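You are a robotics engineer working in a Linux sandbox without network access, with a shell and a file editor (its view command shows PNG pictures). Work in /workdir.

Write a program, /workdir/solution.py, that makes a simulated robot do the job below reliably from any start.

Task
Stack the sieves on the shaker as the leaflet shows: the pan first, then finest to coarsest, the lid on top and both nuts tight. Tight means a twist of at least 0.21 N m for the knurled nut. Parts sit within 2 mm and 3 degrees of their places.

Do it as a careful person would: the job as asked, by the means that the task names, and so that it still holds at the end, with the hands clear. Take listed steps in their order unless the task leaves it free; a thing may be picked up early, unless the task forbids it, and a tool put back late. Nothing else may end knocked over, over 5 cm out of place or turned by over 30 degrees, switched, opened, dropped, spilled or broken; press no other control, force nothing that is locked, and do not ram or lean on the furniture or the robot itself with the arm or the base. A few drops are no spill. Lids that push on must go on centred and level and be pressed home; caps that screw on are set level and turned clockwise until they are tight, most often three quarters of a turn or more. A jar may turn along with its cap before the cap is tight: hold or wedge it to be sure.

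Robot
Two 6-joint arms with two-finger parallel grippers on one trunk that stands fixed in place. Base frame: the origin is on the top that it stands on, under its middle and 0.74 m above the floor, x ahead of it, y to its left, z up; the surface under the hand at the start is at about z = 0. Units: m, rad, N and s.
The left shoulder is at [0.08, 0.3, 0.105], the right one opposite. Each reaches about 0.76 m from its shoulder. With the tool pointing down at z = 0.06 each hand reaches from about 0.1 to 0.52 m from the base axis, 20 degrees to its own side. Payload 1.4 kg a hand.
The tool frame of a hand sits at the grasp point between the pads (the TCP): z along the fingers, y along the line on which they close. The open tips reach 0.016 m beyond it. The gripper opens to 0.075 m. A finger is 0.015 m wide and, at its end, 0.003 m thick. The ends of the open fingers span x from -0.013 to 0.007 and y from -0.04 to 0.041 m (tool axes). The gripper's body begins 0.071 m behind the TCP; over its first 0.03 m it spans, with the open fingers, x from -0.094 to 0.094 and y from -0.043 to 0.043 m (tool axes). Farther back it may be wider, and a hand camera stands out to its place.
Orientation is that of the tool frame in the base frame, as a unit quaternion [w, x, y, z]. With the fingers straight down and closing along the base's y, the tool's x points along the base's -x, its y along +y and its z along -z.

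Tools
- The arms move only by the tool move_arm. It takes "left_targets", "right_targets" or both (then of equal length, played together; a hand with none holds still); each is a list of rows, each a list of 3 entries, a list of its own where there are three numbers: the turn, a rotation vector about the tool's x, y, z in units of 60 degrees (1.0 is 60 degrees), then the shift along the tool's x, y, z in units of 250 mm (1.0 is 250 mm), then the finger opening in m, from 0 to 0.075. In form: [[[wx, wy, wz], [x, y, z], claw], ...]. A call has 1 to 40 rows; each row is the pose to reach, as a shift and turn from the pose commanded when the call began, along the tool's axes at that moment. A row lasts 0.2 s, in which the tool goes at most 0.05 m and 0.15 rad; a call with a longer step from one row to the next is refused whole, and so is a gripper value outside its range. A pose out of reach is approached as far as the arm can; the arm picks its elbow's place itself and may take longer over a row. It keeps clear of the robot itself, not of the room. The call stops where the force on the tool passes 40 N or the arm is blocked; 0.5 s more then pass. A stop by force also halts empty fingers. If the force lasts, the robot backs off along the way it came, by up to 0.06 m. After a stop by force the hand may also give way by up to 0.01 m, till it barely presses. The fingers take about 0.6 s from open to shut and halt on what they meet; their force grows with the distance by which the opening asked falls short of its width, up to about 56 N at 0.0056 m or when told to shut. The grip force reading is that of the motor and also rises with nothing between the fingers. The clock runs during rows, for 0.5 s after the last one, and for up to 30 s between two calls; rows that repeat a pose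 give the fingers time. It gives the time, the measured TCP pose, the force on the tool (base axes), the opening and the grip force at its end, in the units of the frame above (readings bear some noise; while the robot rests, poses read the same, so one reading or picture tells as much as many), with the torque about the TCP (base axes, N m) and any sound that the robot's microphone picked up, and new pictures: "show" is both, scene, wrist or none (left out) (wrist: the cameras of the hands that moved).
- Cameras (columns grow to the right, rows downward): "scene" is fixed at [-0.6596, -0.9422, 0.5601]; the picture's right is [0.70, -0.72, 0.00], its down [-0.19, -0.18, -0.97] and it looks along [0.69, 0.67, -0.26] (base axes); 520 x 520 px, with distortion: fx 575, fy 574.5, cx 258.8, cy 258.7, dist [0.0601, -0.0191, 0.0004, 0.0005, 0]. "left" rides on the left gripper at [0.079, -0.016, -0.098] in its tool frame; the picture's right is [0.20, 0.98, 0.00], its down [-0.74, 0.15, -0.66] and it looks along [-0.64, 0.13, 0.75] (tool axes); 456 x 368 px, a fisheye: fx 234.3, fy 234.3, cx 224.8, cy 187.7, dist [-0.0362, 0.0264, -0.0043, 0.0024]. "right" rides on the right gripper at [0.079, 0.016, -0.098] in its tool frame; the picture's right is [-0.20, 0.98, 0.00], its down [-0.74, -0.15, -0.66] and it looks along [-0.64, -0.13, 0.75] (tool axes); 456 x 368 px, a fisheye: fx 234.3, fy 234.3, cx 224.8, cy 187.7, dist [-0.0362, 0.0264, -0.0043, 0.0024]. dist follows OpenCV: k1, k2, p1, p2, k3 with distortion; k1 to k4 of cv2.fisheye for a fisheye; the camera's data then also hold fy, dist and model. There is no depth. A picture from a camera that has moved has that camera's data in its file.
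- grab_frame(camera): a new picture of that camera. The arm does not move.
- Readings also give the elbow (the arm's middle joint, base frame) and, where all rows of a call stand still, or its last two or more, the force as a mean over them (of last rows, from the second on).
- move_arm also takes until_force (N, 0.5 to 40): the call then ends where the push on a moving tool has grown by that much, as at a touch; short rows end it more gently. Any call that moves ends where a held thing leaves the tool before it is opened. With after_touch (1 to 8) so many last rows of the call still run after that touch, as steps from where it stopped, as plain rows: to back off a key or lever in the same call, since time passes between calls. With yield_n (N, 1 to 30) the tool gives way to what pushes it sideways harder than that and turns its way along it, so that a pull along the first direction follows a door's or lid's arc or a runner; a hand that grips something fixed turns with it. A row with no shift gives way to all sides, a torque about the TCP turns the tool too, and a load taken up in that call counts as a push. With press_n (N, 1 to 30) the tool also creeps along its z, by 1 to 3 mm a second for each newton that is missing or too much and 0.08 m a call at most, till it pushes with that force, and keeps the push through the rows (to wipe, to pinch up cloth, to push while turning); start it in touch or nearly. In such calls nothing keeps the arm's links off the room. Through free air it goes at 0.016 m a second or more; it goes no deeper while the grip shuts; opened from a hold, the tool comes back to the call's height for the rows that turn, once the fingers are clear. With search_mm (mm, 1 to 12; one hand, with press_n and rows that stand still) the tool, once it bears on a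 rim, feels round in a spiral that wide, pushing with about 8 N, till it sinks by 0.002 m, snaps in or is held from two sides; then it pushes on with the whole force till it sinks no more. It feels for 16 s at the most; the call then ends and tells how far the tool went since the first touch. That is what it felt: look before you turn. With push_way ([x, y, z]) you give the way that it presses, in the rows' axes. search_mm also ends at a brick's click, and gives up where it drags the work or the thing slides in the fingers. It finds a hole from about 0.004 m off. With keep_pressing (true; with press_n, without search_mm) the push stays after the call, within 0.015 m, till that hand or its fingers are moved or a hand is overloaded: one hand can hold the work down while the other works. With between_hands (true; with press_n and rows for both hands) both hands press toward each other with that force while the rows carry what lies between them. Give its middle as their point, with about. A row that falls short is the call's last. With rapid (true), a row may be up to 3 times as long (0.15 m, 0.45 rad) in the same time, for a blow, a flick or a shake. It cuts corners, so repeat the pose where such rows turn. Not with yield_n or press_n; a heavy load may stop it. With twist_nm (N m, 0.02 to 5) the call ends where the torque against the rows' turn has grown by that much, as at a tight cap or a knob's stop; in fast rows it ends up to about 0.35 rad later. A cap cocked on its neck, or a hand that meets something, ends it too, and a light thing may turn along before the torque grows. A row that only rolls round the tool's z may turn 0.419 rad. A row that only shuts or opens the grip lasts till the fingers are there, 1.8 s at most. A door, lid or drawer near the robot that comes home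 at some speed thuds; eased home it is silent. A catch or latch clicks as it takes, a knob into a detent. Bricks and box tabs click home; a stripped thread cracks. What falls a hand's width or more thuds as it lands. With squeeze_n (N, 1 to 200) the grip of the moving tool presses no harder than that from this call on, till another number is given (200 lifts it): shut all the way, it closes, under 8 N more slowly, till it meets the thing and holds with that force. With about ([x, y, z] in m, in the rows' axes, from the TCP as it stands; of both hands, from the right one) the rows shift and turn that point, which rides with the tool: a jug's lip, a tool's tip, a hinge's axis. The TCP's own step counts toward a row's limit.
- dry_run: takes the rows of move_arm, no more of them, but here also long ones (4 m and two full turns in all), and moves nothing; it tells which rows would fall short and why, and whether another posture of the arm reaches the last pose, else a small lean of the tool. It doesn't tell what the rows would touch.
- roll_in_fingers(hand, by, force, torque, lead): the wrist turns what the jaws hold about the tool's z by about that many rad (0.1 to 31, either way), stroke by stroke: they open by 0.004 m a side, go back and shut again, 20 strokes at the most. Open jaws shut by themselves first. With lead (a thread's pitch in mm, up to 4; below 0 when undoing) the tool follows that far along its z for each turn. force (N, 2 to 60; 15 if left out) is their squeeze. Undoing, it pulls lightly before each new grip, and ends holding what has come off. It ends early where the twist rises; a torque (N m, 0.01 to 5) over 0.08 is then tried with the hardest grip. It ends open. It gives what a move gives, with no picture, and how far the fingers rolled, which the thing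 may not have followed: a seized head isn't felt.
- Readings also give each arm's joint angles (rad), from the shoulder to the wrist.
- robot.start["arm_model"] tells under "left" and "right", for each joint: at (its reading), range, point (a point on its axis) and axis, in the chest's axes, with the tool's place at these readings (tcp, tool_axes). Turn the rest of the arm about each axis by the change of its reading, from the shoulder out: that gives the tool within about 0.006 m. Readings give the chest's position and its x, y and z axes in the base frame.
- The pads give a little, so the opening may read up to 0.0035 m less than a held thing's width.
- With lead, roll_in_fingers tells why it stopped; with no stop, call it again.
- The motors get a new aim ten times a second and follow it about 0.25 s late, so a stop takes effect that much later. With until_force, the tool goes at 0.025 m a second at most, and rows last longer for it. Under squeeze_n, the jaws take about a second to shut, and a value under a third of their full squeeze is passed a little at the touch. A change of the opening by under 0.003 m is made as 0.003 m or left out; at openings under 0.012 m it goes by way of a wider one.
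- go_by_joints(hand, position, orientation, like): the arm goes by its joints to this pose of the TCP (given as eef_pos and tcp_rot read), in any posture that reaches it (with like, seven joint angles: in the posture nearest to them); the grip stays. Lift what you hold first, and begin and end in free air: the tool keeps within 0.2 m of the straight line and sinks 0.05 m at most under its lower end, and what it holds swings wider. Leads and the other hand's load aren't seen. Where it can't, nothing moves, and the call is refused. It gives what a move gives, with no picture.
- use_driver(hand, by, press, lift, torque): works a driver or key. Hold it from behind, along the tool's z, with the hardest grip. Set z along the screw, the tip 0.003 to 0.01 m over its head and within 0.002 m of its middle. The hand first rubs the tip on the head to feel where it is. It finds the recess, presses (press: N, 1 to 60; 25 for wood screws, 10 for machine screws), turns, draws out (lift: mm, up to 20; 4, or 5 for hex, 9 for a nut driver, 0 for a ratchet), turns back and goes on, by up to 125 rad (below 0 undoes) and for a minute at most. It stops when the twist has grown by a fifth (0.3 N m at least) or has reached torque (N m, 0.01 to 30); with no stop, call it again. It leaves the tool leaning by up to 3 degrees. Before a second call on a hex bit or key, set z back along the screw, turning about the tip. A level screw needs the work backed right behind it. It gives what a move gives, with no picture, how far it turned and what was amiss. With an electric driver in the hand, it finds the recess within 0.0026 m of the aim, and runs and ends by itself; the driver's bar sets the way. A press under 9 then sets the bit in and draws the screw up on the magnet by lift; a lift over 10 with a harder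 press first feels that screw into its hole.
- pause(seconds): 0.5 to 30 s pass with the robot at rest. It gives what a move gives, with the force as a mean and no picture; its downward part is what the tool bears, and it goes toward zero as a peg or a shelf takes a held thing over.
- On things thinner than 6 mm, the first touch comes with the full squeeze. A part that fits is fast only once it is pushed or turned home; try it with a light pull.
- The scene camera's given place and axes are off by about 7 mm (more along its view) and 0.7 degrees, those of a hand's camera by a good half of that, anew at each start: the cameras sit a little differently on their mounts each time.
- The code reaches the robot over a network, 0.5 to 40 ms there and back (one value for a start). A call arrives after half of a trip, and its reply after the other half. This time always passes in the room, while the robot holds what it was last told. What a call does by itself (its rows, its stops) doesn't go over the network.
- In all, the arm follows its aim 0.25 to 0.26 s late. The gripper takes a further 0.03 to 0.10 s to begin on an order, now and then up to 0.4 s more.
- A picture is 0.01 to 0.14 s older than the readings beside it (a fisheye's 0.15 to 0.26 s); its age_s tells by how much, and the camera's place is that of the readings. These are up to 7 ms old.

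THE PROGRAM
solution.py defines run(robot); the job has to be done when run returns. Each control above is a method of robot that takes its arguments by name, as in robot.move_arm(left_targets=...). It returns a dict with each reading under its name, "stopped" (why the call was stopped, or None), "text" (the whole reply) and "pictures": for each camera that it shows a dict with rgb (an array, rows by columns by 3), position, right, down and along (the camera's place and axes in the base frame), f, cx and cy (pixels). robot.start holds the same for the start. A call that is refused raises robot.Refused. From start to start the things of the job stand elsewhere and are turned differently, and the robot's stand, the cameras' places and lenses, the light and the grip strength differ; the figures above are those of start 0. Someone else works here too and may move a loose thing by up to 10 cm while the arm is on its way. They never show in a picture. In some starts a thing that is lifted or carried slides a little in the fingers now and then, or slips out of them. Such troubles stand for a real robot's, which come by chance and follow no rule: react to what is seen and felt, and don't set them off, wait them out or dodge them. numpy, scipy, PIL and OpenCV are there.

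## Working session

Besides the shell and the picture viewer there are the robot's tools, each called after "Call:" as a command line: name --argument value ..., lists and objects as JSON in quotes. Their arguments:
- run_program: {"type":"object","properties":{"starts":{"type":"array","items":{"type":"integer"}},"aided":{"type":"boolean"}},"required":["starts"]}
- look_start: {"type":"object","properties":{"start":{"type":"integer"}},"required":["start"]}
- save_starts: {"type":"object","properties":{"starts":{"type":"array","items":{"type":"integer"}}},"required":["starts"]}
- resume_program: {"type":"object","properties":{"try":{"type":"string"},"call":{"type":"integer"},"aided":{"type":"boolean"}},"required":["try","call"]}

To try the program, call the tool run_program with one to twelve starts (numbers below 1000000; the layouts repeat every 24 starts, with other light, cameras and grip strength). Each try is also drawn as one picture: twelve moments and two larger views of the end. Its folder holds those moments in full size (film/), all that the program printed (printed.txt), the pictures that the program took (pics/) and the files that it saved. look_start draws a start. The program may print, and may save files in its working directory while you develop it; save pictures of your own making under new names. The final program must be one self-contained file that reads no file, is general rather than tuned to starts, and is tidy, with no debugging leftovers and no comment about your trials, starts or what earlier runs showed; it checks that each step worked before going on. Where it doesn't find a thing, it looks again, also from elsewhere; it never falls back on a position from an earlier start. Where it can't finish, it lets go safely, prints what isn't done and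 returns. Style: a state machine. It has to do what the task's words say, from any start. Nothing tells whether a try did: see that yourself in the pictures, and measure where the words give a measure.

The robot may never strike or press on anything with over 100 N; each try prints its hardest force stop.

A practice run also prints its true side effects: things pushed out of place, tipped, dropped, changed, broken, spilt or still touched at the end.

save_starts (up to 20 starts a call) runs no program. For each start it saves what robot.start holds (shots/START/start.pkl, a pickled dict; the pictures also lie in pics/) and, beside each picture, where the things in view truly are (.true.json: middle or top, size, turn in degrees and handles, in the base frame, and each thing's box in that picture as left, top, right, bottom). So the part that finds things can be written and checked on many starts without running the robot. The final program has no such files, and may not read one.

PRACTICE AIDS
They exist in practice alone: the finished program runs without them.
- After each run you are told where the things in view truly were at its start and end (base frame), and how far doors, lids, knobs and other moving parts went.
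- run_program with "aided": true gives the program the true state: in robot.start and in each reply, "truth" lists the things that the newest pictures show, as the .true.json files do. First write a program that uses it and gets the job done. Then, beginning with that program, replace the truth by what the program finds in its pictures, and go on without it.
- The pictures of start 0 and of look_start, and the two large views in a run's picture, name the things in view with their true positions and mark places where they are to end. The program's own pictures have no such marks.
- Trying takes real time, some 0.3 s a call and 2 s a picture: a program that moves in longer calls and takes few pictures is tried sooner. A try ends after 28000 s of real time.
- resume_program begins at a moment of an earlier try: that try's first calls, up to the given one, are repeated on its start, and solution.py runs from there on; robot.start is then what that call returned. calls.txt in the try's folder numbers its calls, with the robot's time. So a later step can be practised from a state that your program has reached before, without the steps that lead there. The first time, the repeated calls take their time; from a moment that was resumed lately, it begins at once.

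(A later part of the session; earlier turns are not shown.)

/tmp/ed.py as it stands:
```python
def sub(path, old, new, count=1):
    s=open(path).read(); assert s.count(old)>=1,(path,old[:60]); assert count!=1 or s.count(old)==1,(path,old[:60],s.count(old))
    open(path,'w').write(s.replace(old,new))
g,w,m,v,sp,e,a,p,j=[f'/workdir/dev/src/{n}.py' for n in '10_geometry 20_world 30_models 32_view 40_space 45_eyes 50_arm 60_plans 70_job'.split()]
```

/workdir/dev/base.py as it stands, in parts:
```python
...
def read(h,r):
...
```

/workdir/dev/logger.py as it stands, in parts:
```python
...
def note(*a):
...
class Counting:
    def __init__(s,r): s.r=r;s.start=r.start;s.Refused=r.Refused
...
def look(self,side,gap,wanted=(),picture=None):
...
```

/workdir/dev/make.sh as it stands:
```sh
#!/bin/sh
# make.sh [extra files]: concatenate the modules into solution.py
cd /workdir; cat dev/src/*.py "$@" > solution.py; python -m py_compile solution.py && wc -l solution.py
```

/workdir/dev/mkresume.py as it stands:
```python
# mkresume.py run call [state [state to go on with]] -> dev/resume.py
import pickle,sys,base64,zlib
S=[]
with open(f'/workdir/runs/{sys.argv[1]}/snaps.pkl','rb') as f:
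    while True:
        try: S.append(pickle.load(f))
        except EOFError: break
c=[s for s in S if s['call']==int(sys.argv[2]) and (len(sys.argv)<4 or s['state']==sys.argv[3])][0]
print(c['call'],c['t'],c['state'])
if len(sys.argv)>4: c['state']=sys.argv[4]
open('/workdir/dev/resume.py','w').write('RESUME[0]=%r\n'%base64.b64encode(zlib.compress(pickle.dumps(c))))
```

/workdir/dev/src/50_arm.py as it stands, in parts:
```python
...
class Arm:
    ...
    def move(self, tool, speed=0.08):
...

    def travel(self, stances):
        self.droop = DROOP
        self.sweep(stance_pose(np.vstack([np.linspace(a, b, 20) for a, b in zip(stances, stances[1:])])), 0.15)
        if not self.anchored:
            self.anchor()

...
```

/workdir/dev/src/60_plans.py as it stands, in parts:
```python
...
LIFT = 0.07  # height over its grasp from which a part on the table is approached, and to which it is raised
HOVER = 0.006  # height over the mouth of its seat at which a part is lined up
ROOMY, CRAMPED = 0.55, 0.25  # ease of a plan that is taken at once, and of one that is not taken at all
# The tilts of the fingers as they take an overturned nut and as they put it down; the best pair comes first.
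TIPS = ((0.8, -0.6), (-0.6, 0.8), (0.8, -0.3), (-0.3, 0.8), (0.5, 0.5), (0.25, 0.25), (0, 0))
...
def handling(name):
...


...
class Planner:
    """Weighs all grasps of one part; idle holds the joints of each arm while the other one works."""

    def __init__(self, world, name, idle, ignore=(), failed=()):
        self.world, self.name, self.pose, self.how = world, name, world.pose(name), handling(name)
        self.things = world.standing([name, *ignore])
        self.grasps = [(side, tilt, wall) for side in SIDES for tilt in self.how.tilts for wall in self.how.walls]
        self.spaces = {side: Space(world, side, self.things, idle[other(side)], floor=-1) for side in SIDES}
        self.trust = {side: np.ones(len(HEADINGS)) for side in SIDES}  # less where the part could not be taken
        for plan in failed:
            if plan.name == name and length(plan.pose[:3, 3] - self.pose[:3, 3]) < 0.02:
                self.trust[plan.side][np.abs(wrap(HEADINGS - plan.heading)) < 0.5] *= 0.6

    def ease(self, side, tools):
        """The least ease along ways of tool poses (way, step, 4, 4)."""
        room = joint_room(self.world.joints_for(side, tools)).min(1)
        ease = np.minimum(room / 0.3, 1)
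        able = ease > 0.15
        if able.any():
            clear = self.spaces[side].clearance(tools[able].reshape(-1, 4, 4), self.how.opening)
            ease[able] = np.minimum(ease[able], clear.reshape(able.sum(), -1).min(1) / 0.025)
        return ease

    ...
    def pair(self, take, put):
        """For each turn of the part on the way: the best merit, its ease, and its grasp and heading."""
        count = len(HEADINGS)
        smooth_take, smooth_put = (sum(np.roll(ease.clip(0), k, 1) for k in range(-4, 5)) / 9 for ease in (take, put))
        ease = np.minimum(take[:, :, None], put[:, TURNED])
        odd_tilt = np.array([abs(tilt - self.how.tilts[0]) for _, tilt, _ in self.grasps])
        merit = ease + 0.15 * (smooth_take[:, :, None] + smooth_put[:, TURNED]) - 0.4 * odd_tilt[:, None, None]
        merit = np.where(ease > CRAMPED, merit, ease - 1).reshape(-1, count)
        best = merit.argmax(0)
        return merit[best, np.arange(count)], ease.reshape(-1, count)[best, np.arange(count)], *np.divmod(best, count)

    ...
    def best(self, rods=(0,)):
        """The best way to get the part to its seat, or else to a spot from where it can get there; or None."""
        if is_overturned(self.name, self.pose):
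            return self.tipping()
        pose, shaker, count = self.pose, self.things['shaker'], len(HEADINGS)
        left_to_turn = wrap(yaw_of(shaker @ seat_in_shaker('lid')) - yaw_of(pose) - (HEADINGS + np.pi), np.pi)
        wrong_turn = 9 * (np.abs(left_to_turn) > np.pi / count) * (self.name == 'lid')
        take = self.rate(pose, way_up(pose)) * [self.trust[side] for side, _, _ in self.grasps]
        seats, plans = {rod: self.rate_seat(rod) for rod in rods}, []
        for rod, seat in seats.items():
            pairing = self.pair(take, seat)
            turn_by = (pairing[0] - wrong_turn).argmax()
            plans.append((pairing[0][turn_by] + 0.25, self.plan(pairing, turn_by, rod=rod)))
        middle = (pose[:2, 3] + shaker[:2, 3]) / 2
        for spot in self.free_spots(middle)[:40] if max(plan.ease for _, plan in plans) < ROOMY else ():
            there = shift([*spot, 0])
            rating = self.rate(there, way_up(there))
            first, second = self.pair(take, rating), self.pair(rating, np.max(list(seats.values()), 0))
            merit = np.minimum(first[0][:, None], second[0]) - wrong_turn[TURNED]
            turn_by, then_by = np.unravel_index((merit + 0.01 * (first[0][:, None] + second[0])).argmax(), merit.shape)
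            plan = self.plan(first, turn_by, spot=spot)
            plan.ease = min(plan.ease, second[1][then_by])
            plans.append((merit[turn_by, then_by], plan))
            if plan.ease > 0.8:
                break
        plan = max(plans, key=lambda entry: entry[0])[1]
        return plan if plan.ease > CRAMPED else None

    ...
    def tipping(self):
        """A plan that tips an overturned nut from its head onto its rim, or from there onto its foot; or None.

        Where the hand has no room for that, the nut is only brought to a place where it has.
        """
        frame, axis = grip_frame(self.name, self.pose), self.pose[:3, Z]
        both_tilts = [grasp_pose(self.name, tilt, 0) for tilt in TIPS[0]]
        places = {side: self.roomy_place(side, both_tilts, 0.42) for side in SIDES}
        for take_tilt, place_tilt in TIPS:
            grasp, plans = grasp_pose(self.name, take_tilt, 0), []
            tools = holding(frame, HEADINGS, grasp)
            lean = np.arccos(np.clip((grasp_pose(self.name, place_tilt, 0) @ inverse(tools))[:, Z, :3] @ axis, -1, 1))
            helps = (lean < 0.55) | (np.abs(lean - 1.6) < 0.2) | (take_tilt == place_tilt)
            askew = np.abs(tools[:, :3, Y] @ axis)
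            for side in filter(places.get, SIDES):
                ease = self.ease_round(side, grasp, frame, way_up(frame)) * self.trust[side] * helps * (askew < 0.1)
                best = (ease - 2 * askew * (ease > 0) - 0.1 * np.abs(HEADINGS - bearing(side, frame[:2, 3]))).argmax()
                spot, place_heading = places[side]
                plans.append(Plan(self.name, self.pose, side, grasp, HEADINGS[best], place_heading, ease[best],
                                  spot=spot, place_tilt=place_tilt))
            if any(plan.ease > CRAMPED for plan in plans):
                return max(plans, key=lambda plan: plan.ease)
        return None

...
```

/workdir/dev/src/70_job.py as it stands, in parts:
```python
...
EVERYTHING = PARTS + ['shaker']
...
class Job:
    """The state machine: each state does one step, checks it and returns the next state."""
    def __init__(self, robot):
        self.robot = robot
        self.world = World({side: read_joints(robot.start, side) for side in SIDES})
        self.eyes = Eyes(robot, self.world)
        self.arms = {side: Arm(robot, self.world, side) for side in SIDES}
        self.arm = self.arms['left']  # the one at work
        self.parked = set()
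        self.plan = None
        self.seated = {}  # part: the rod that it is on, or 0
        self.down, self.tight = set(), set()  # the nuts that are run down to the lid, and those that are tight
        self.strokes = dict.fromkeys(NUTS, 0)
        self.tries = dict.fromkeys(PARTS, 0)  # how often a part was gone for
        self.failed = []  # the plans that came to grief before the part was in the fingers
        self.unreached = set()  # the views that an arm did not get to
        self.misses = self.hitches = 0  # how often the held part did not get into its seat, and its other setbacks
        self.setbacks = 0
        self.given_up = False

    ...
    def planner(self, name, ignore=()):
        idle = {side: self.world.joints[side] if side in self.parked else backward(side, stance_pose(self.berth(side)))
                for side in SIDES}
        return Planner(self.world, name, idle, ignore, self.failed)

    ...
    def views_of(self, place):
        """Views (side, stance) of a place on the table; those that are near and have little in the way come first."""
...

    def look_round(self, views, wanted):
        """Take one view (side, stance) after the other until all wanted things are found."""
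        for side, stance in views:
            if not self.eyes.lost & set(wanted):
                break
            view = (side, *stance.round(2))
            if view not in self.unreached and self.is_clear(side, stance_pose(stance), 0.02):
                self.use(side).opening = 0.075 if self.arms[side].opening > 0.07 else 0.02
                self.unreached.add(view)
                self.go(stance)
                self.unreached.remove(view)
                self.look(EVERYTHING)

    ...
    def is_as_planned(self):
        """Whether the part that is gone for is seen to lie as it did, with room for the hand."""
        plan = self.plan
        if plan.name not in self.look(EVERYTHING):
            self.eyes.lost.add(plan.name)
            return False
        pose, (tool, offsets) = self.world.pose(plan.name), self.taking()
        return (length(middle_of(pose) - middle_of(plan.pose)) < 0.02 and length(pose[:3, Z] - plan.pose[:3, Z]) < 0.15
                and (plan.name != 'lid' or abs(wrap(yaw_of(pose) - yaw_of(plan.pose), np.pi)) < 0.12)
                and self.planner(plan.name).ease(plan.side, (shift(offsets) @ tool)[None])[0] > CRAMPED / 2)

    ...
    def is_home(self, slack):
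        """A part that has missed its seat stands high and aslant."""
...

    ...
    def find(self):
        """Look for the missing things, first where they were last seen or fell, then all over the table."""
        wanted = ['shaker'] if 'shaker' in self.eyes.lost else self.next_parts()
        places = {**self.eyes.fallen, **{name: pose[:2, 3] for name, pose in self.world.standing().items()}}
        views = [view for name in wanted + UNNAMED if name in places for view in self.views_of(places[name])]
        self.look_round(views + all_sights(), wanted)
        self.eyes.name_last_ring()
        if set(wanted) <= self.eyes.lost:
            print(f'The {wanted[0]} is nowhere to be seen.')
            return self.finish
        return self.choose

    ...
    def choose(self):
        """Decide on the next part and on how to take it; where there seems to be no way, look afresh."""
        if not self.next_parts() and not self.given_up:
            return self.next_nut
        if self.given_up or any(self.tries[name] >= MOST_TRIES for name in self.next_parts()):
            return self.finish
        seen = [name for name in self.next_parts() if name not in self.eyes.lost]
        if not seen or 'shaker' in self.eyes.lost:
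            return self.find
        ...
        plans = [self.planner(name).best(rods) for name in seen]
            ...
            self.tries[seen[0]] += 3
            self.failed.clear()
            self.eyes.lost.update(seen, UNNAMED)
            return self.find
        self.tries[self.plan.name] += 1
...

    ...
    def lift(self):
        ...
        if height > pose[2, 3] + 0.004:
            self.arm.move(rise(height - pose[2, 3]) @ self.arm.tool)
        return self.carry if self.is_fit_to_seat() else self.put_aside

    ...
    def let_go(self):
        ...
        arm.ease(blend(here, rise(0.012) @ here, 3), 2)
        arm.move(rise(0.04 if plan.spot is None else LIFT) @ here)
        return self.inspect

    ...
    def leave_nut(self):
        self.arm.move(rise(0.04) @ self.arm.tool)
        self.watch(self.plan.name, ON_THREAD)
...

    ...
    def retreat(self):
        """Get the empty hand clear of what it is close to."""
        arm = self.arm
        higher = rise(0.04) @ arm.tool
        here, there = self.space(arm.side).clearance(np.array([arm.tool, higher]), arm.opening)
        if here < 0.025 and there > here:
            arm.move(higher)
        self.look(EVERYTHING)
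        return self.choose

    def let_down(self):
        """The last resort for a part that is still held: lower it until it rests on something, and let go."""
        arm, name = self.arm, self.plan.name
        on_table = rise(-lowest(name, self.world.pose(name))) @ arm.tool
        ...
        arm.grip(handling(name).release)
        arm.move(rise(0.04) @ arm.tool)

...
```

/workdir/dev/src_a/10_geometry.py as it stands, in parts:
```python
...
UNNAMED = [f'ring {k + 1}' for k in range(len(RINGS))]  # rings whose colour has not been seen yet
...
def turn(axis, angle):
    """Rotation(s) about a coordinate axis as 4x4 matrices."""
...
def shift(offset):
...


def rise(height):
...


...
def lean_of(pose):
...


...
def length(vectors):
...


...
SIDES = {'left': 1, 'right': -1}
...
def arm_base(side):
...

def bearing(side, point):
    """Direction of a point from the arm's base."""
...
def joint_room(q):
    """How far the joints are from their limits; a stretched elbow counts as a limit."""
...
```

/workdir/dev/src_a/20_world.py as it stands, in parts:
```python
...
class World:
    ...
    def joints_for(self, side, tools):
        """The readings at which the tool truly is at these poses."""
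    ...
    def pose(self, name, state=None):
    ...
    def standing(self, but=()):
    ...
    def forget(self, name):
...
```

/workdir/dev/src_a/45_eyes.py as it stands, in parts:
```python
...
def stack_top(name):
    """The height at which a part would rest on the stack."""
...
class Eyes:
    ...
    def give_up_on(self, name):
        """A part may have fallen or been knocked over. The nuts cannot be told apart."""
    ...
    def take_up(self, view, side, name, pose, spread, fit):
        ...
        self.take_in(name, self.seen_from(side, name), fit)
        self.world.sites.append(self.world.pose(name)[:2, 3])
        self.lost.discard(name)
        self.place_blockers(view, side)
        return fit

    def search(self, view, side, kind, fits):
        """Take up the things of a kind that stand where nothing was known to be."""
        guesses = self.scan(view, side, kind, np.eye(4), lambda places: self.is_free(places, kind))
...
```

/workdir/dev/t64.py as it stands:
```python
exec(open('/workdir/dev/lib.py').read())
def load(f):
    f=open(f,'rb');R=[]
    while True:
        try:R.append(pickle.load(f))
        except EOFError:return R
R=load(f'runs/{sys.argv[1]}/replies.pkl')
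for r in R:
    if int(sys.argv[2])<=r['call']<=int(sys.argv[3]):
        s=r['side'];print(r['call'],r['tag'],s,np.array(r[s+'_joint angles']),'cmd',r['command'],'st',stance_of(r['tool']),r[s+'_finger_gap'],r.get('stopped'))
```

```bash
cd /workdir; export OMP_NUM_THREADS=1 OPENBLAS_NUM_THREADS=1; cat dev/lib.py | head -30; python dev/t64.py 036_start54 138 168 | cut -c1-220
```

```text
import glob,pickle,json,time,sys,os
exec(compile(''.join(open(f).read() for f in sorted(glob.glob('/workdir/dev/src/*.py'))),'src','exec'))
np.set_printoptions(precision=4,suppress=True,linewidth=200)
def loadpic(path):
    p=json.load(open(path[:-4]+'.json'));p['rgb']=cv2.imread(path)[...,::-1].copy();return p
def overlay(v,items,sc=3,box=None,text=''):
    im=cv2.resize(np.clip(v.rgb,0,255).astype(np.uint8)[...,::-1],None,fx=sc,fy=sc,interpolation=cv2.INTER_CUBIC)
    for name,pose,edges in items:
        e=v.visible(name,pose,edges)
        if len(e)<2: continue
        px,n,st=v.project(e,pose);o,t=v.offsets(e,px,n,.8)
        for p,k in zip(px,t): cv2.circle(im,tuple(np.round(((p+.5)*sc-.5)*16).astype(int)),12,(0,255,0) if k>.45 else (0,0,255),-1,cv2.LINE_AA,4)
    if box: im=im[box[1]*sc:box[3]*sc,box[0]*sc:box[2]*sc].copy()
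    cv2.putText(im,text,(5,15),0,.5,(255,0,255),1);return im
def tile(ims,cols,out='/workdir/view/a.png'):
    h=max(i.shape[0] for i in ims);w=max(i.shape[1] for i in ims);M=np.zeros((h*((len(ims)+cols-1)//cols),w*cols,3),np.uint8)
    for k,i in enumerate(ims): M[k//cols*h:k//cols*h+i.shape[0],k%cols*w:k%cols*w+i.shape[1]]=i
    cv2.imwrite(out,M)
def getp(k): return globals()[k] if isinstance(k,str) else (CIRCLES.get(k[0]) or globals()[k[0]])[k[1]]
def setp(k,v):
    if isinstance(k,str): globals()[k]=v
    else: (CIRCLES.get(k[0]) or globals()[k[0]])[k[1]]=v
def tune(obs,free,reaches=(2.5,1.8,1.3,1,.8,.8),sd=.003,nominal=None):
    """obs: list of [view, [(name, T_world, edgefn or None)], camera pose inverse (world in cam), prior sd(6)] ; free: constants"""
    p0=np.array([getp(k) for k in free]);T0=nominal or [o[2].copy() for o in obs];n=len(free)
    for reach in reaches:
        H=np.eye(n)/sd**2;g=-(np.array([getp(k) for k in free])-p0)/sd**2;back=[];sc=[]
        for o,t0 in zip(obs,T0):
            v,items,T,ps=o;Hh=np.zeros((n+6,n+6));gg=np.zeros(n+6);tw=ts=1e-9
            for name,P,fn in items:
138 carry left [ 1.218  0.492  0.     1.122  0.667  1.473 -0.101] cmd [-0.1194 -0.0113  1.9496  0.7349 -0.7494 -1.1119] st [ 0.2512 -0.1982  0.185  -1.3077  0.7904] 0.0029 None
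140 carry left [ 1.21   0.583  0.     0.932  0.845  1.47  -0.099] cmd [-1.218   0.491   1.0907  0.6722 -0.1044 -0.1184] st [ 0.2528 -0.1958  0.1846 -1.3021  0.7076] 0.0029 None
141 carry left [ 1.21   0.602  0.     0.923  0.85   1.471 -0.101] cmd [-1.2089  0.5978  0.8787  0.8616 -0.1087 -0.1107] st [ 0.2538 -0.1973  0.1776 -1.3027  0.6928] 0.0029 None
142 bring_over left [ 1.079  0.806  0.     0.525  1.044  1.384 -0.206] cmd [-1.2157  0.5819  0.8953  0.8465 -0.0977 -0.1066] st [ 0.32   -0.1931  0.1897 -1.3068  0.7074] 0.0029 None
144 line_up left [ 1.077  0.735  0.     0.744  0.899  1.384 -0.208] cmd [-1.0785  0.8276  0.4544  1.07   -0.1977 -0.2222] st [ 0.3204 -0.1931  0.1667 -1.3074  0.7   ] 0.0029 None
145 line_up left [ 1.082  0.712  0.     0.766  0.878  1.389 -0.204] cmd [-1.0776  0.695   0.725   0.8799 -0.197  -0.2233] st [ 0.3186 -0.1941  0.1737 -1.3062  0.7208] 0.0029 None
146 line_up left [ 1.079  0.75   0.     0.703  0.932  1.384 -0.206] cmd [-1.084   0.7151  0.7099  0.8962 -0.186  -0.2128] st [ 0.3192 -0.1929  0.1698 -1.3074  0.6944] 0.0029 None
148 line_up left [ 1.077  0.723  0.     0.735  0.897  1.382 -0.208] cmd [-1.0821  0.7331  0.6866  0.9181 -0.1903 -0.2149] st [ 0.3203 -0.1939  0.1751 -1.309   0.7191] 0.0029 None
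149 line_up left [ 1.077  0.735  0.     0.752  0.902  1.381 -0.209] cmd [-1.0818  0.714   0.7183  0.8901 -0.191  -0.2155] st [ 0.3191 -0.1918  0.1622 -1.3099  0.687 ] 0.0029 None
151 line_up left [ 1.082  0.724  0.     0.759  0.895  1.384 -0.204] cmd [-1.0834  0.7183  0.7234  0.8919 -0.19   -0.2144] st [ 0.3172 -0.1936  0.1698 -1.3115  0.706 ] 0.0029 None
152 line_up left [ 1.079  0.719  0.     0.766  0.876  1.386 -0.202] cmd [-1.0846  0.7158  0.7205  0.8918 -0.1886 -0.2099] st [ 0.3203 -0.1951  0.1722 -1.3055  0.7221] 0.0029 None
154 line_up left [ 1.077  0.737  0.     0.738  0.908  1.381 -0.206] cmd [-1.082   0.7216  0.7108  0.8966 -0.1895 -0.2102] st [ 0.3193 -0.1928  0.1672 -1.3105  0.6963] 0.0029 None
155 line_up left [ 1.077  0.744  0.     0.717  0.915  1.386 -0.202] cmd [-1.0816  0.7312  0.6937  0.9165 -0.1914 -0.2113] st [ 0.3208 -0.1939  0.1701 -1.304   0.7024] 0.0029 None
157 lower left [ 1.079  0.749  0.     0.735  0.911  1.384 -0.202] cmd [-1.0831  0.7267  0.6966  0.9113 -0.1894 -0.2096] st [ 0.3183 -0.1938  0.1611 -1.3091  0.6834] 0.0029 None
158 lower left [ 1.079  0.716  0.     0.812  0.855  1.386 -0.206] cmd [-1.0831  0.7667  0.6966  0.9113 -0.1894 -0.2096] st [ 0.3188 -0.193   0.158  -1.3101  0.6955] 0.0029 None
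159 lower left [ 1.082  0.721  0.     0.805  0.864  1.386 -0.202] cmd [-1.084   0.7111  0.773   0.8597 -0.1896 -0.2108] st [ 0.3169 -0.1932  0.1569 -1.3097  0.6889] 0.0029 None
161 centre left [ 1.084  0.745  0.     0.759  0.887  1.388 -0.204] cmd [-1.0845  0.7265  0.7834  0.8918 -0.1934 -0.204 ] st [ 0.3196 -0.1954  0.1581 -1.3087  0.6885] 0.0029 None
162 centre left [ 1.084  0.759  0.     0.731  0.908  1.386 -0.201] cmd [-1.0887  0.7382  0.7199  0.8959 -0.1909 -0.2093] st [ 0.3192 -0.1957  0.1583 -1.3074  0.6824] 0.0029 None
164 let_go left [ 1.084  0.757  0.     0.74   0.906  1.386 -0.201] cmd [-1.0887  0.7511  0.7383  0.9215 -0.1944 -0.2024] st [ 0.3192 -0.1943  0.1549 -1.3057  0.6736] 0.0179 None
165 let_go left [ 1.086  0.789  0.     0.634  0.983  1.386 -0.201] cmd [-1.0887  0.7511  0.7383  0.9215 -0.1944 -0.2024] st [ 0.3177 -0.1942  0.1666 -1.3076  0.672 ] 0.0179 None
167 approach left [-0.183 -0.298  0.     1.977  1.332  1.552 -0.012] cmd [-1.0897  0.789   0.6089  1.0079 -0.1917 -0.2025] st [0.2267 0.3332 0.1468 0.2131 0.0555] 0.0179 None
```

```bash
cd /workdir; export OMP_NUM_THREADS=1 OPENBLAS_NUM_THREADS=1; grep -h "Setback\|no way\|Not done\|nowhere" runs/036_*/printed.txt | sort | uniq -c; (time python dev/t34.py 0 1 2 3 4 5 6 7 8 9 10 11 > /tmp/p_old1.txt) 2>/dev/null & python dev/t34.py 12 13 14 15 16 17 18 19 20 21 22 23 > /tmp/p_old2.txt; wait; cat /tmp/p_old1.txt /tmp/p_old2.txt
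```

```text
      1 Not done: the second nut is not in its place; the first nut is not tight; the second nut is not tight.
      1 Not done: the yellow sieve is not in its place; the red sieve is not in its place; the black sieve is not in its place; the lid is not in its place; the first nut is not in its place; the second nut is not in its place; the first nut is not tight; the second nut is not tight.
      1 Setback in carry: stopped in row 10 (left hand): the held thing left the tool; the commanded pose is now the measured one.
      1 Setback in carry: stopped in row 10 (right hand): the held thing left the tool; the commanded pose is now the measured one.
      1 Setback in carry: stopped in row 4 (right hand): the held thing left the tool; the commanded pose is now the measured one.
      1 Setback in carry: stopped in row 5 (left hand): the held thing left the tool; the commanded pose is now the measured one.
      1 Setback in carry: stopped in row 6 (right hand): the held thing left the tool; the commanded pose is now the measured one.
      1 Setback in carry: stopped in row 7 (left hand): the held thing left the tool; the commanded pose is now the measured one.
      2 Setback in carry: stopped in row 9 (left hand): the held thing left the tool; the commanded pose is now the measured one.
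      1 Setback in let_go: a pose is out of reach.
      2 Setback in lift: stopped in row 6 (left hand): the held thing left the tool; the commanded pose is now the measured one.
      2 Setback in lift: stopped in row 6 (right hand): the held thing left the tool; the commanded pose is now the measured one.
      3 Setback in lift: stopped in row 7 (left hand): the held thing left the tool; the commanded pose is now the measured one.
      2 Setback in lift: stopped in row 8 (left hand): the held thing left the tool; the commanded pose is now the measured one.
      1 Setback in lift: stopped in row 8 (right hand): the held thing left the tool; the commanded pose is now the measured one.
      1 Setback in set_down: stopped in row 8 (right hand): the held thing left the tool; the commanded pose is now the measured one.
      1 Setback in take: the fingers missed the second nut.
      1 The yellow sieve is nowhere to be seen.
      1 There is no way to bring the first nut to its place.
      4 There is no way to bring the second nut to its place.
      1 There is no way to bring the yellow sieve to its place.
0: pan:R0.6/1.0 blu:L0.6/0.8 gre:R0.6/0.8 yel:L0.6/0.8 red:L0.6/0.8 bla:L0.6/0.8 lid:R0.8/1.0 fir:R0.7/0.7 sec:L0.7/0.7 3s
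1: pan:R0.6/1.0 blu:R0.8/0.8 gre:R0.6/0.8 yel:L0.6/0.8 red:L0.6/0.8 bla:L0.6/0.8 lid:R0.7/1.0>[ 0.42 -0.16] lid:L0.8/1.0 fir:L0.7/0.7 sec:L0.7/0.7 3s
2: pan:R0.6/1.0 blu:L0.8/0.8 gre:L0.6/0.8 yel:L0.6/0.8 red:L0.6/0.8 bla:L0.6/0.8 lid:L0.8/1.0 fir:L0.7/0.7 sec:L0.7/0.7 3s
3: pan:L0.6/0.9 blu:L0.8/0.8 gre:L0.6/0.8 yel:L0.6/0.8 red:L0.6/0.8 bla:L0.6/0.8 lid:R0.7/1.0>[ 0.42 -0.04] lid:L0.8/1.0 fir:L0.7/0.7 sec:L0.7/0.7 3s
4: pan:L0.6/0.9 blu:L0.6/0.8 gre:L0.8/0.8 yel:L0.6/0.8 red:L0.6/0.8 bla:L0.6/0.8 lid:L0.8/1.0 fir:R0.8/0.5>[0.22 0.24] fir:L0.7/0.7 sec:L0.7/0.7 7s
5: pan:R0.6/1.0 blu:L0.6/0.8 gre:L0.6/0.8 yel:R0.8/0.8>[0.22 0.12] yel:R0.6/0.8 red:L0.6/0.8 bla:L0.6/0.8 lid:R0.8/1.0 fir:L0.7/0.7 sec:R0.7/0.7 11s
6: pan:R0.6/1.0 blu:L0.8/0.8 gre:R0.6/0.8 yel:R0.8/0.7 red:R0.6/0.8 bla:R0.6/0.8 lid:R0.8/1.0 fir:R0.7/0.7 sec:R0.7/0.7 2s
7: pan:R0.6/1.0 blu:L0.6/0.8 gre:R0.6/0.8 yel:L0.6/0.8 red:L0.6/0.8 bla:L0.6/0.8 lid:R0.7/1.0>[ 0.42 -0.12] lid:L0.7/1.0 fir:L0.7/0.7 sec:L0.7/0.7 2s
8: pan:R0.6/0.9 blu:L0.6/0.8 gre:L0.6/0.8 yel:L0.6/0.8 red:L0.6/0.8 bla:L0.6/0.8 lid:R0.8/0.8 fir:R0.7/0.7 sec:L0.7/0.7 2s
9: pan:R0.6/1.0 blu:R0.6/0.8 gre:L0.6/0.8 yel:L0.6/0.8 red:L0.6/0.8 bla:L0.6/0.8 lid:R0.8/1.0 fir:L0.7/0.7 2s
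10: pan:R0.6/1.0 blu:L0.6/0.8 gre:R0.6/0.8 yel:L0.6/0.8 red:L0.6/0.8 bla:L0.6/0.8 lid:R0.8/1.0 fir:R0.7/0.7 sec:L0.7/0.7 2s
11: pan:R0.6/1.0 blu:L0.6/0.8 gre:L0.6/0.8 yel:L0.6/0.8 red:L0.6/0.8 bla:L0.6/0.8 lid:R0.7/1.0>[ 0.42 -0.12] lid:L0.7/1.0 fir:R0.8/0.7 sec:L0.7/0.7 2s
12: pan:R0.8/0.9 blu:L0.6/0.8 gre:L0.6/0.8 yel:L0.6/0.8 red:L0.6/0.8 bla:L0.6/0.8 lid:L0.8/1.0 fir:L0.7/0.7 sec:R0.6/0.7>[0.26 0.12] sec:L0.7/0.7 8s
13: pan:R0.6/1.0 blu:L0.6/0.8 gre:L0.6/0.8 yel:L0.6/0.8 red:L0.6/0.8 bla:L0.6/0.8 lid:R0.7/1.0>[ 0.42 -0.16] lid:L0.8/1.0 fir:R0.8/0.7 sec:L0.7/0.7 2s
14: pan:R0.6/1.0 blu:L0.6/0.8 gre:L0.6/0.8 yel:L0.6/0.8 red:L0.6/0.8 bla:L0.6/0.8 lid:R0.8/1.0 fir:R0.7/0.7 sec:L0.7/0.7 2s
15: pan:L0.8/1.0 blu:L0.6/0.8 gre:L0.6/0.8 yel:L0.6/0.8 red:L0.6/0.8 bla:L0.6/0.8 lid:L0.8/1.0 fir:L0.7/0.7 2s
16: pan:R0.6/1.0 blu:R0.6/0.8 gre:L0.6/0.8 yel:L0.6/0.8 red:L0.8/0.8 bla:L0.8/0.8 lid:R0.7/1.0 fir:R0.7/0.7 sec:R0.7/0.7 3s
17: pan:L0.6/0.9 blu:L0.6/0.8 gre:L0.8/0.8 yel:L0.6/0.8 red:L0.6/0.8 bla:L0.6/0.8 lid:L0.8/1.0 fir:L0.6/0.6 sec:L0.7/0.7 2s
18: pan:R0.6/1.0 blu:R0.6/0.8 gre:R0.6/0.8 yel:L0.6/0.8 red:L0.6/0.8 bla:L0.6/0.8 lid:R0.8/1.0 fir:L0.7/0.7 sec:R0.7/0.7 2s
19: pan:R0.6/1.0 blu:R0.6/0.8 gre:R0.6/0.8 yel:L0.6/0.8 red:L0.6/0.8 bla:L0.6/0.8 lid:R0.8/0.8 fir:R0.7/0.7 sec:L0.7/0.6 2s
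20: pan:R0.6/1.0 blu:L0.8/0.7 gre:L0.6/0.8 yel:L0.6/0.8 red:L0.6/0.8 bla:L0.6/0.8 lid:R0.7/1.0>[ 0.42 -0.12] lid:L0.7/1.0 fir:L0.7/0.7 sec:L0.7/0.7 2s
21: pan:R0.6/1.0 blu:L0.6/0.8 gre:R0.6/0.8 yel:L0.6/0.8 red:R0.6/0.8 bla:L0.8/0.8 lid:R0.8/1.0 fir:L0.8/0.7 sec:R0.7/0.7 2s
22: pan:R0.6/1.0 blu:L0.6/0.8 gre:L0.6/0.8 yel:L0.6/0.8 red:L0.6/0.8 bla:L0.6/0.8 lid:L0.8/0.7 fir:L0.7/0.7 sec:R0.8/0.7 2s
23: pan:R0.6/1.0 blu:R0.6/0.8 gre:L0.6/0.8 yel:L0.6/0.8 red:L0.6/0.8 bla:L0.6/0.8 lid:R0.8/1.0 fir:R0.7/0.7 sec:L0.7/0.7 2s
```

```bash
cd /workdir; export OMP_NUM_THREADS=1 OPENBLAS_NUM_THREADS=1; cp -r dev/src dev/src_036; cat > /tmp/e1.py <<'EOF'
exec(open('/tmp/ed.py').read())
# 1 + 5: ease, last resort
sub(p,'''ROOMY, CRAMPED = 0.55, 0.25  # ease of a plan that is taken at once, and of one that is not taken at all
''','''ROOMY, CRAMPED, SCANT = 0.55, 0.25, 0.1  # ease of a plan that is taken at once, if need be, and as the last resort
''')
sub(p,'''    def __init__(self, world, name, idle, ignore=(), failed=()):
        self.world, self.name, self.pose, self.how = world, name, world.pose(name), handling(name)
''','''    def __init__(self, world, name, idle, ignore=(), failed=(), least_ease=CRAMPED):
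        self.world, self.name, self.pose, self.how = world, name, world.pose(name), handling(name)
        self.least_ease = least_ease
''')
sub(p,'''        """The least ease along ways of tool poses (way, step, 4, 4)."""
        room = joint_room(self.world.joints_for(side, tools)).min(1)
        ease = np.minimum(room / 0.3, 1)
        able = ease > 0.15
''','''        """The least ease along ways of tool poses (way, step, 4, 4); a nearly straight elbow leaves little."""
        q = self.world.joints_for(side, tools)
        ease = np.fmin((joint_room(q) - 0.05) / 0.25, (q[..., 2] - 0.6) / 0.6).min(1).clip(-1, 1)
        able = ease > 0
''')
sub(p,"merit = np.where(ease > CRAMPED, merit, ease - 1)","merit = np.where(ease > self.least_ease, merit, ease - 1)")
sub(p,"return plan if plan.ease > CRAMPED else None","return plan if plan.ease > self.least_ease else None")
sub(p,"if any(plan.ease > CRAMPED for plan in plans):","if any(plan.ease > self.least_ease for plan in plans):")
sub(j,'''        self.unreached = set()''','''        self.least_ease = CRAMPED  # what a plan must have
        self.unreached = set()''')
sub(j,"return Planner(self.world, name, idle, ignore, self.failed)","return Planner(self.world, name, idle, ignore, self.failed, self.least_ease)")
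sub(j,"(shift(offsets) @ tool)[None])[0] > CRAMPED / 2)","(shift(offsets) @ tool)[None])[0] > self.least_ease / 2)")
sub(j,'''            self.failed.clear()
''','''            self.failed.clear()
            self.least_ease = SCANT
''')
sub(j,'''        self.misses = self.hitches = 0
        return self.lift
''','''        self.misses, self.hitches, self.least_ease = 0, 0, CRAMPED
        return self.lift
''')
# 2: rising
sub(a,'''    def travel(self, stances):''','''    def raised(self, tool, height):
        """A tool pose higher up; where the arm is too short for that, the fingers tilt out, or it rises less."""
        ways = np.array([rise(share * height) @ tool @ turn(Y, -tilt) for share in (1, 0.5) for tilt in (0, 0.1, 0.2)])
        return ways[(joint_room(self.world.joints_for(self.side, ways)) > 0.05).argmax()]

    def travel(self, stances):''')
sub(j,"self.arm.move(rise(height - pose[2, 3]) @ self.arm.tool)","self.arm.move(self.arm.raised(self.arm.tool, height - pose[2, 3]))")
sub(j,"arm.move(rise(0.04 if plan.spot is None else LIFT) @ here)","arm.move(arm.raised(here, 0.04 if plan.spot is None else LIFT))")
sub(j,"self.arm.move(rise(0.04) @ self.arm.tool)","self.arm.move(self.arm.raised(self.arm.tool, 0.04))")
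sub(j,"higher = rise(0.04) @ arm.tool","higher = arm.raised(arm.tool, 0.04)")
sub(j,"        arm.move(rise(0.04) @ arm.tool)","        arm.move(arm.raised(arm.tool, 0.04))")
# 3: retreat -> inspect
sub(j,'''        """Get the empty hand clear of what it is close to."""
        arm = self.arm
''','''        """Get the empty hand clear of what it is close to; a part that it has left at its seat is inspected."""
        arm, plan = self.arm, self.plan
''')
sub(j,'''            arm.move(higher)
        self.look(EVERYTHING)
        return self.choose
''','''            arm.move(higher)
        if plan and plan.spot is None and plan.name in self.world.known - self.eyes.lost - set(self.seated):
            if self.is_home(slack=2):
                return self.inspect
        self.look(EVERYTHING)
        return self.choose
''')
# 4: find on the stack
sub(j,'''    def look_round(self, views, wanted):''','''    def views_of_stack(self, name):
        """Views (side, stance) from above of a part that lies on the stack; that of the nearer arm comes first."""
        top = np.r_[self.world.pose('shaker')[:2, 3], stack_top(name)]
        return [(side, np.r_[top + turn(Z, heading)[:3, :3] @ (-0.05, 0, height), heading, 0.7])
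                for side in sorted(SIDES, key=lambda side: length(top - arm_base(side)))
                for heading, height in ((bearing(side, top) / 2, 0.1), (bearing(side, top), 0.13))]

    def look_round(self, views, wanted):''')
sub(j,'''        places = {**self.eyes.fallen, **{name: pose[:2, 3] for name, pose in self.world.standing().items()}}
        views = [view for name in wanted + UNNAMED if name in places for view in self.views_of(places[name])]
''','''        for name, pose in self.world.standing().items():
            if name in wanted and (pose[2, 3] > 0.02 or lean_of(pose) > 0.1):
                self.eyes.give_up_on(name)
        places = {**self.eyes.fallen, **{name: pose[:2, 3] for name, pose in self.world.standing().items()}}
        views = [view for name in wanted + UNNAMED if name in places for view in self.views_of(places[name])]
        for name in set(wanted) & set(self.eyes.fallen):
            at_stack = length(places[name] - places['shaker']) < 0.05
            views = self.views_of_stack(name) + views if at_stack else views + self.views_of_stack(name)
''')
# 6: stale duplicates
sub(e,'''        self.world.sites.append(self.world.pose(name)[:2, 3])
        self.lost.discard(name)
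''','''        self.lost.discard(name)
        self.world.sites.append(self.world.pose(name)[:2, 3])
        for stale in self.lost & self.world.known:
            if length((self.world.pose(stale) - self.world.pose(name))[:3, 3]) < min(map(footprint, (name, stale))) / 2:
                self.world.forget(stale)
''')
EOF
python /tmp/e1.py && ./dev/make.sh dev/logger.py; (python dev/t34.py 0 1 2 3 4 5 6 7 8 9 10 11 > /tmp/p_new1.txt) & python dev/t34.py 12 13 14 15 16 17 18 19 20 21 22 23 > /tmp/p_new2.txt; wait; cat /tmp/p_new1.txt /tmp/p_new2.txt; awk 'length>120' dev/src/*.py
```

```text
2343 solution.py
0: pan:R0.6/1.0 blu:L0.6/0.8 gre:R0.6/0.8 yel:L0.6/0.8 red:L0.6/0.8 bla:L0.6/0.8 lid:R0.8/0.9 fir:R0.7/0.7 sec:L0.7/0.7 2s
1: pan:R0.6/1.0 blu:L0.5/0.8 gre:R0.6/0.8 yel:L0.6/0.8 red:L0.6/0.8 bla:L0.6/0.8 lid:R0.7/1.0>[ 0.42 -0.16] lid:L0.8/1.0 fir:L0.7/0.7 sec:L0.7/0.7 2s
2: pan:R0.6/1.0 blu:L0.8/0.8 gre:L0.6/0.8 yel:L0.6/0.8 red:L0.6/0.8 bla:L0.6/0.8 lid:L0.8/0.8 fir:L0.7/0.7 sec:L0.7/0.7 2s
3: pan:L0.6/0.9 blu:L0.8/0.8 gre:L0.6/0.8 yel:L0.6/0.8 red:L0.6/0.8 bla:L0.6/0.8 lid:R0.7/1.0>[ 0.42 -0.04] lid:L0.8/1.0 fir:L0.7/0.7 sec:L0.7/0.7 2s
4: pan:L0.6/0.9 blu:L0.6/0.8 gre:L0.8/0.8 yel:L0.6/0.8 red:L0.6/0.8 bla:L0.6/0.8 lid:L0.8/1.0 fir:R0.8/0.4>[0.22 0.24] fir:L0.7/0.7 sec:L0.7/0.7 5s
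5: pan:R0.6/1.0 blu:L0.6/0.8 gre:L0.6/0.8 yel:L0.6/0.6>[ 0.22 -0.12] yel:L0.6/0.8 red:L0.6/0.8 bla:L0.6/0.8 lid:R0.8/0.9 fir:L0.7/0.7 sec:R0.7/0.7 9s
6: pan:R0.6/1.0 blu:L0.8/0.8 gre:R0.6/0.8 yel:L0.6/0.8>[ 0.18 -0.16] yel:R0.6/0.8 red:R0.6/0.8 bla:R0.6/0.8 lid:R0.8/1.0 fir:R0.7/0.7 sec:R0.7/0.7 7s
7: pan:R0.6/1.0 blu:L0.6/0.8 gre:R0.8/0.8 yel:L0.6/0.8 red:L0.6/0.8 bla:L0.6/0.8 lid:R0.7/1.0>[ 0.42 -0.12] lid:L0.7/1.0 fir:L0.7/0.7 sec:L0.8/0.7 2s
8: pan:R0.6/0.9 blu:L0.6/0.8 gre:L0.6/0.8 yel:L0.6/0.8 red:L0.6/0.8 bla:L0.6/0.8 lid:R0.7/1.0>[ 0.42 -0.16] lid:L0.8/1.0 fir:L0.7/0.7 sec:R0.8/0.7 2s
9: pan:R0.6/1.0 blu:R0.6/0.8 gre:L0.6/0.8 yel:L0.6/0.8 red:L0.6/0.8 bla:L0.6/0.8 lid:R0.8/0.9 fir:L0.7/0.7 1s
10: pan:R0.6/1.0 blu:L0.6/0.8 gre:R0.6/0.8 yel:L0.6/0.8 red:L0.6/0.8 bla:L0.8/0.8 lid:R0.8/1.0 fir:R0.7/0.7 sec:L0.8/0.7 2s
11: pan:R0.6/1.0 blu:L0.6/0.8 gre:L0.6/0.8 yel:L0.6/0.8 red:L0.6/0.8 bla:L0.6/0.8 lid:R0.7/1.0>[ 0.42 -0.12] lid:L0.7/1.0 fir:R0.8/0.6 sec:L0.7/0.7 2s
12: pan:R0.8/0.7 blu:L0.6/0.8 gre:L0.6/0.8 yel:L0.6/0.8 red:L0.6/0.8 bla:L0.6/0.8 lid:L0.8/0.8 fir:L0.7/0.7 sec:R0.6/0.7>[0.26 0.12] sec:L0.7/0.7 6s
13: pan:R0.6/1.0 blu:L0.6/0.8 gre:L0.6/0.8 yel:L0.6/0.8 red:L0.6/0.8 bla:L0.6/0.8 lid:R0.7/1.0>[ 0.42 -0.16] lid:L0.8/1.0 fir:R0.8/0.6 sec:L0.7/0.7 2s
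14: pan:R0.6/1.0 blu:L0.6/0.8 gre:L0.6/0.8 yel:L0.6/0.8 red:L0.6/0.8 bla:L0.6/0.8 lid:R0.8/0.9 fir:R0.7/0.7 sec:L0.7/0.7 2s
15: pan:L0.8/1.0 blu:L0.6/0.8 gre:L0.6/0.8 yel:L0.6/0.8 red:L0.6/0.8 bla:L0.6/0.8 lid:L0.8/1.0 fir:L0.7/0.7 1s
16: pan:R0.6/1.0 blu:R0.6/0.8 gre:L0.6/0.8 yel:L0.8/0.8 red:L0.8/0.8 bla:L0.8/0.7 lid:R0.8/1.0 fir:R0.7/0.7 sec:R0.8/0.7 2s
17: pan:L0.6/0.9 blu:L0.6/0.8 gre:L0.8/0.8 yel:L0.6/0.8 red:L0.6/0.8 bla:L0.6/0.8 lid:L0.8/1.0 fir:L0.3/0.7>[0.3 0.4] fir:L0.7/0.7 sec:L0.7/0.7 6s
18: pan:R0.6/1.0 blu:R0.6/0.8 gre:R0.6/0.8 yel:L0.6/0.8 red:L0.6/0.8 bla:L0.6/0.8 lid:R0.8/0.9 fir:L0.7/0.7 sec:R0.7/0.7 3s
19: pan:R0.6/1.0 blu:L0.6/0.8 gre:R0.6/0.8 yel:L0.6/0.8 red:L0.6/0.8 bla:L0.6/0.8 lid:R0.7/1.0>[ 0.42 -0.16] lid:L0.8/1.0 fir:L0.7/0.7 sec:R0.8/0.7 3s
20: pan:R0.6/1.0 blu:L0.8/0.6 gre:L0.6/0.8 yel:L0.6/0.8 red:L0.6/0.8 bla:L0.6/0.8 lid:R0.7/1.0>[ 0.42 -0.12] lid:L0.7/1.0 fir:L0.7/0.7 sec:L0.7/0.7 3s
21: pan:R0.6/1.0 blu:L0.6/0.8 gre:R0.6/0.8 yel:L0.8/0.8 red:R0.6/0.8 bla:R0.8/0.8 lid:R0.8/1.0 fir:L0.8/0.7 sec:R0.7/0.7 2s
22: pan:R0.6/1.0 blu:L0.6/0.8 gre:L0.6/0.8 yel:L0.6/0.8 red:L0.6/0.8 bla:L0.6/0.8 lid:R0.7/1.0>[ 0.38 -0.12] lid:L0.7/1.0 fir:L0.7/0.7 sec:R0.8/0.7 2s
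23: pan:R0.6/1.0 blu:R0.6/0.8 gre:L0.6/0.8 yel:L0.6/0.8 red:L0.6/0.8 bla:L0.6/0.8 lid:R0.8/0.9 fir:R0.7/0.7 sec:L0.7/0.7 2s
```

```bash
cd /workdir; export OMP_NUM_THREADS=1 OPENBLAS_NUM_THREADS=1; grep -n "^ *[0-9.]* > \(choose\|find\|recover\|retreat\|finish\)" runs/036_start1029/notes.txt | tail -16; grep -n "" runs/036_start54/calls.txt | sed -n '163,172p'; cat > dev/stop.py <<'EOF'
_choose=Job.choose
def choose(self):
    if all(n in self.seated for n in STOP_AFTER): note('stop');return None
    return _choose(self)
Job.choose=choose
EOF
python dev/mkresume.py 036_start54 170 find; echo "STOP_AFTER=['yellow sieve']" >> dev/resume.py; ./dev/make.sh dev/logger.py dev/resume.py dev/stop.py
```

```text
191: 617.6 > choose #271
203: 657.7 > recover #283
204: 659.5 > retreat #285
206: 659.5 > choose #286
207: 659.5 > find #286
232: 789.2 > choose #334
252: 860.3 > choose #364
253: 860.3 > find #364
271: 935.7 > choose #398
272: 935.7 > find #398
289:1000.8 > choose #430
290:1000.8 > find #430
307:1071.1 > choose #462
308:1071.1 > find #462
325:1144.9 > choose #494
326:1144.9 > finish #494
163:163 382.1 s grab_frame
164:164 383.5 s move_arm
165:165 386.5 s move_arm
166:166 386.5 s grab_frame
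167:167 392.6 s move_arm
168:168 392.6 s grab_frame
169:169 397.7 s move_arm
170:170 397.8 s grab_frame
171:171 401.9 s move_arm
172:172 401.9 s grab_frame
170 397.7 find
2350 solution.py
```

Call:
resume_program --try "036_start54" --call 170 --aided true

```text
start 54: the program ran to its end; ended at 482 s after 33 calls; force stops 0; side effects: none; picture: runs/037_start54/film.png
truly, at the start (base frame, m): sieve pan middle [0.35, -0.613, 0.017], turned 113.0 degrees; blue sieve middle [0.118, -0.141, 0.017], turned 154.0 degrees; green sieve middle [0.211, -0.367, 0.017], turned 115.0 degrees; yellow sieve middle [0.442, 0.189, 0.017], turned 156.0 degrees; red sieve middle [0.256, 0.18, 0.017], turned -164.0 degrees; black sieve middle [0.422, 0.028, 0.017], turned -173.0 degrees; clamp lid middle [0.539, -0.434, 0.019], turned 175.0 degrees; knurled nut middle [0.42, -0.36, 0.008], turned 74.0 degrees; knurled nut middle [0.192, 0.046, 0.008], turned -147.0 degrees; leaflet middle [0.669, 0.153, 0.133], turned -90.0 degrees
truly, at the end (base frame, m): sieve pan middle [0.368, -0.19, 0.064], turned 143.0 degrees; blue sieve middle [0.368, -0.191, 0.09], turned -119.0 degrees; green sieve middle [0.367, -0.191, 0.116], turned -119.0 degrees; yellow sieve middle [0.368, -0.19, 0.142], turned 133.0 degrees; red sieve middle [0.256, 0.18, 0.017], turned -164.0 degrees; black sieve middle [0.422, 0.028, 0.017], turned -173.0 degrees; clamp lid middle [0.539, -0.434, 0.019], turned 175.0 degrees; knurled nut middle [0.42, -0.36, 0.008], turned 74.0 degrees; knurled nut middle [0.192, 0.046, 0.008], turned -147.0 degrees
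The yellow sieve is in its place.
Not done: the red sieve is not in its place; the black sieve is not in its place; the lid is not in its place; the first nut is not in its place; the second nut is not in its place; the first nut is not tight; the second nut is not tight.
```

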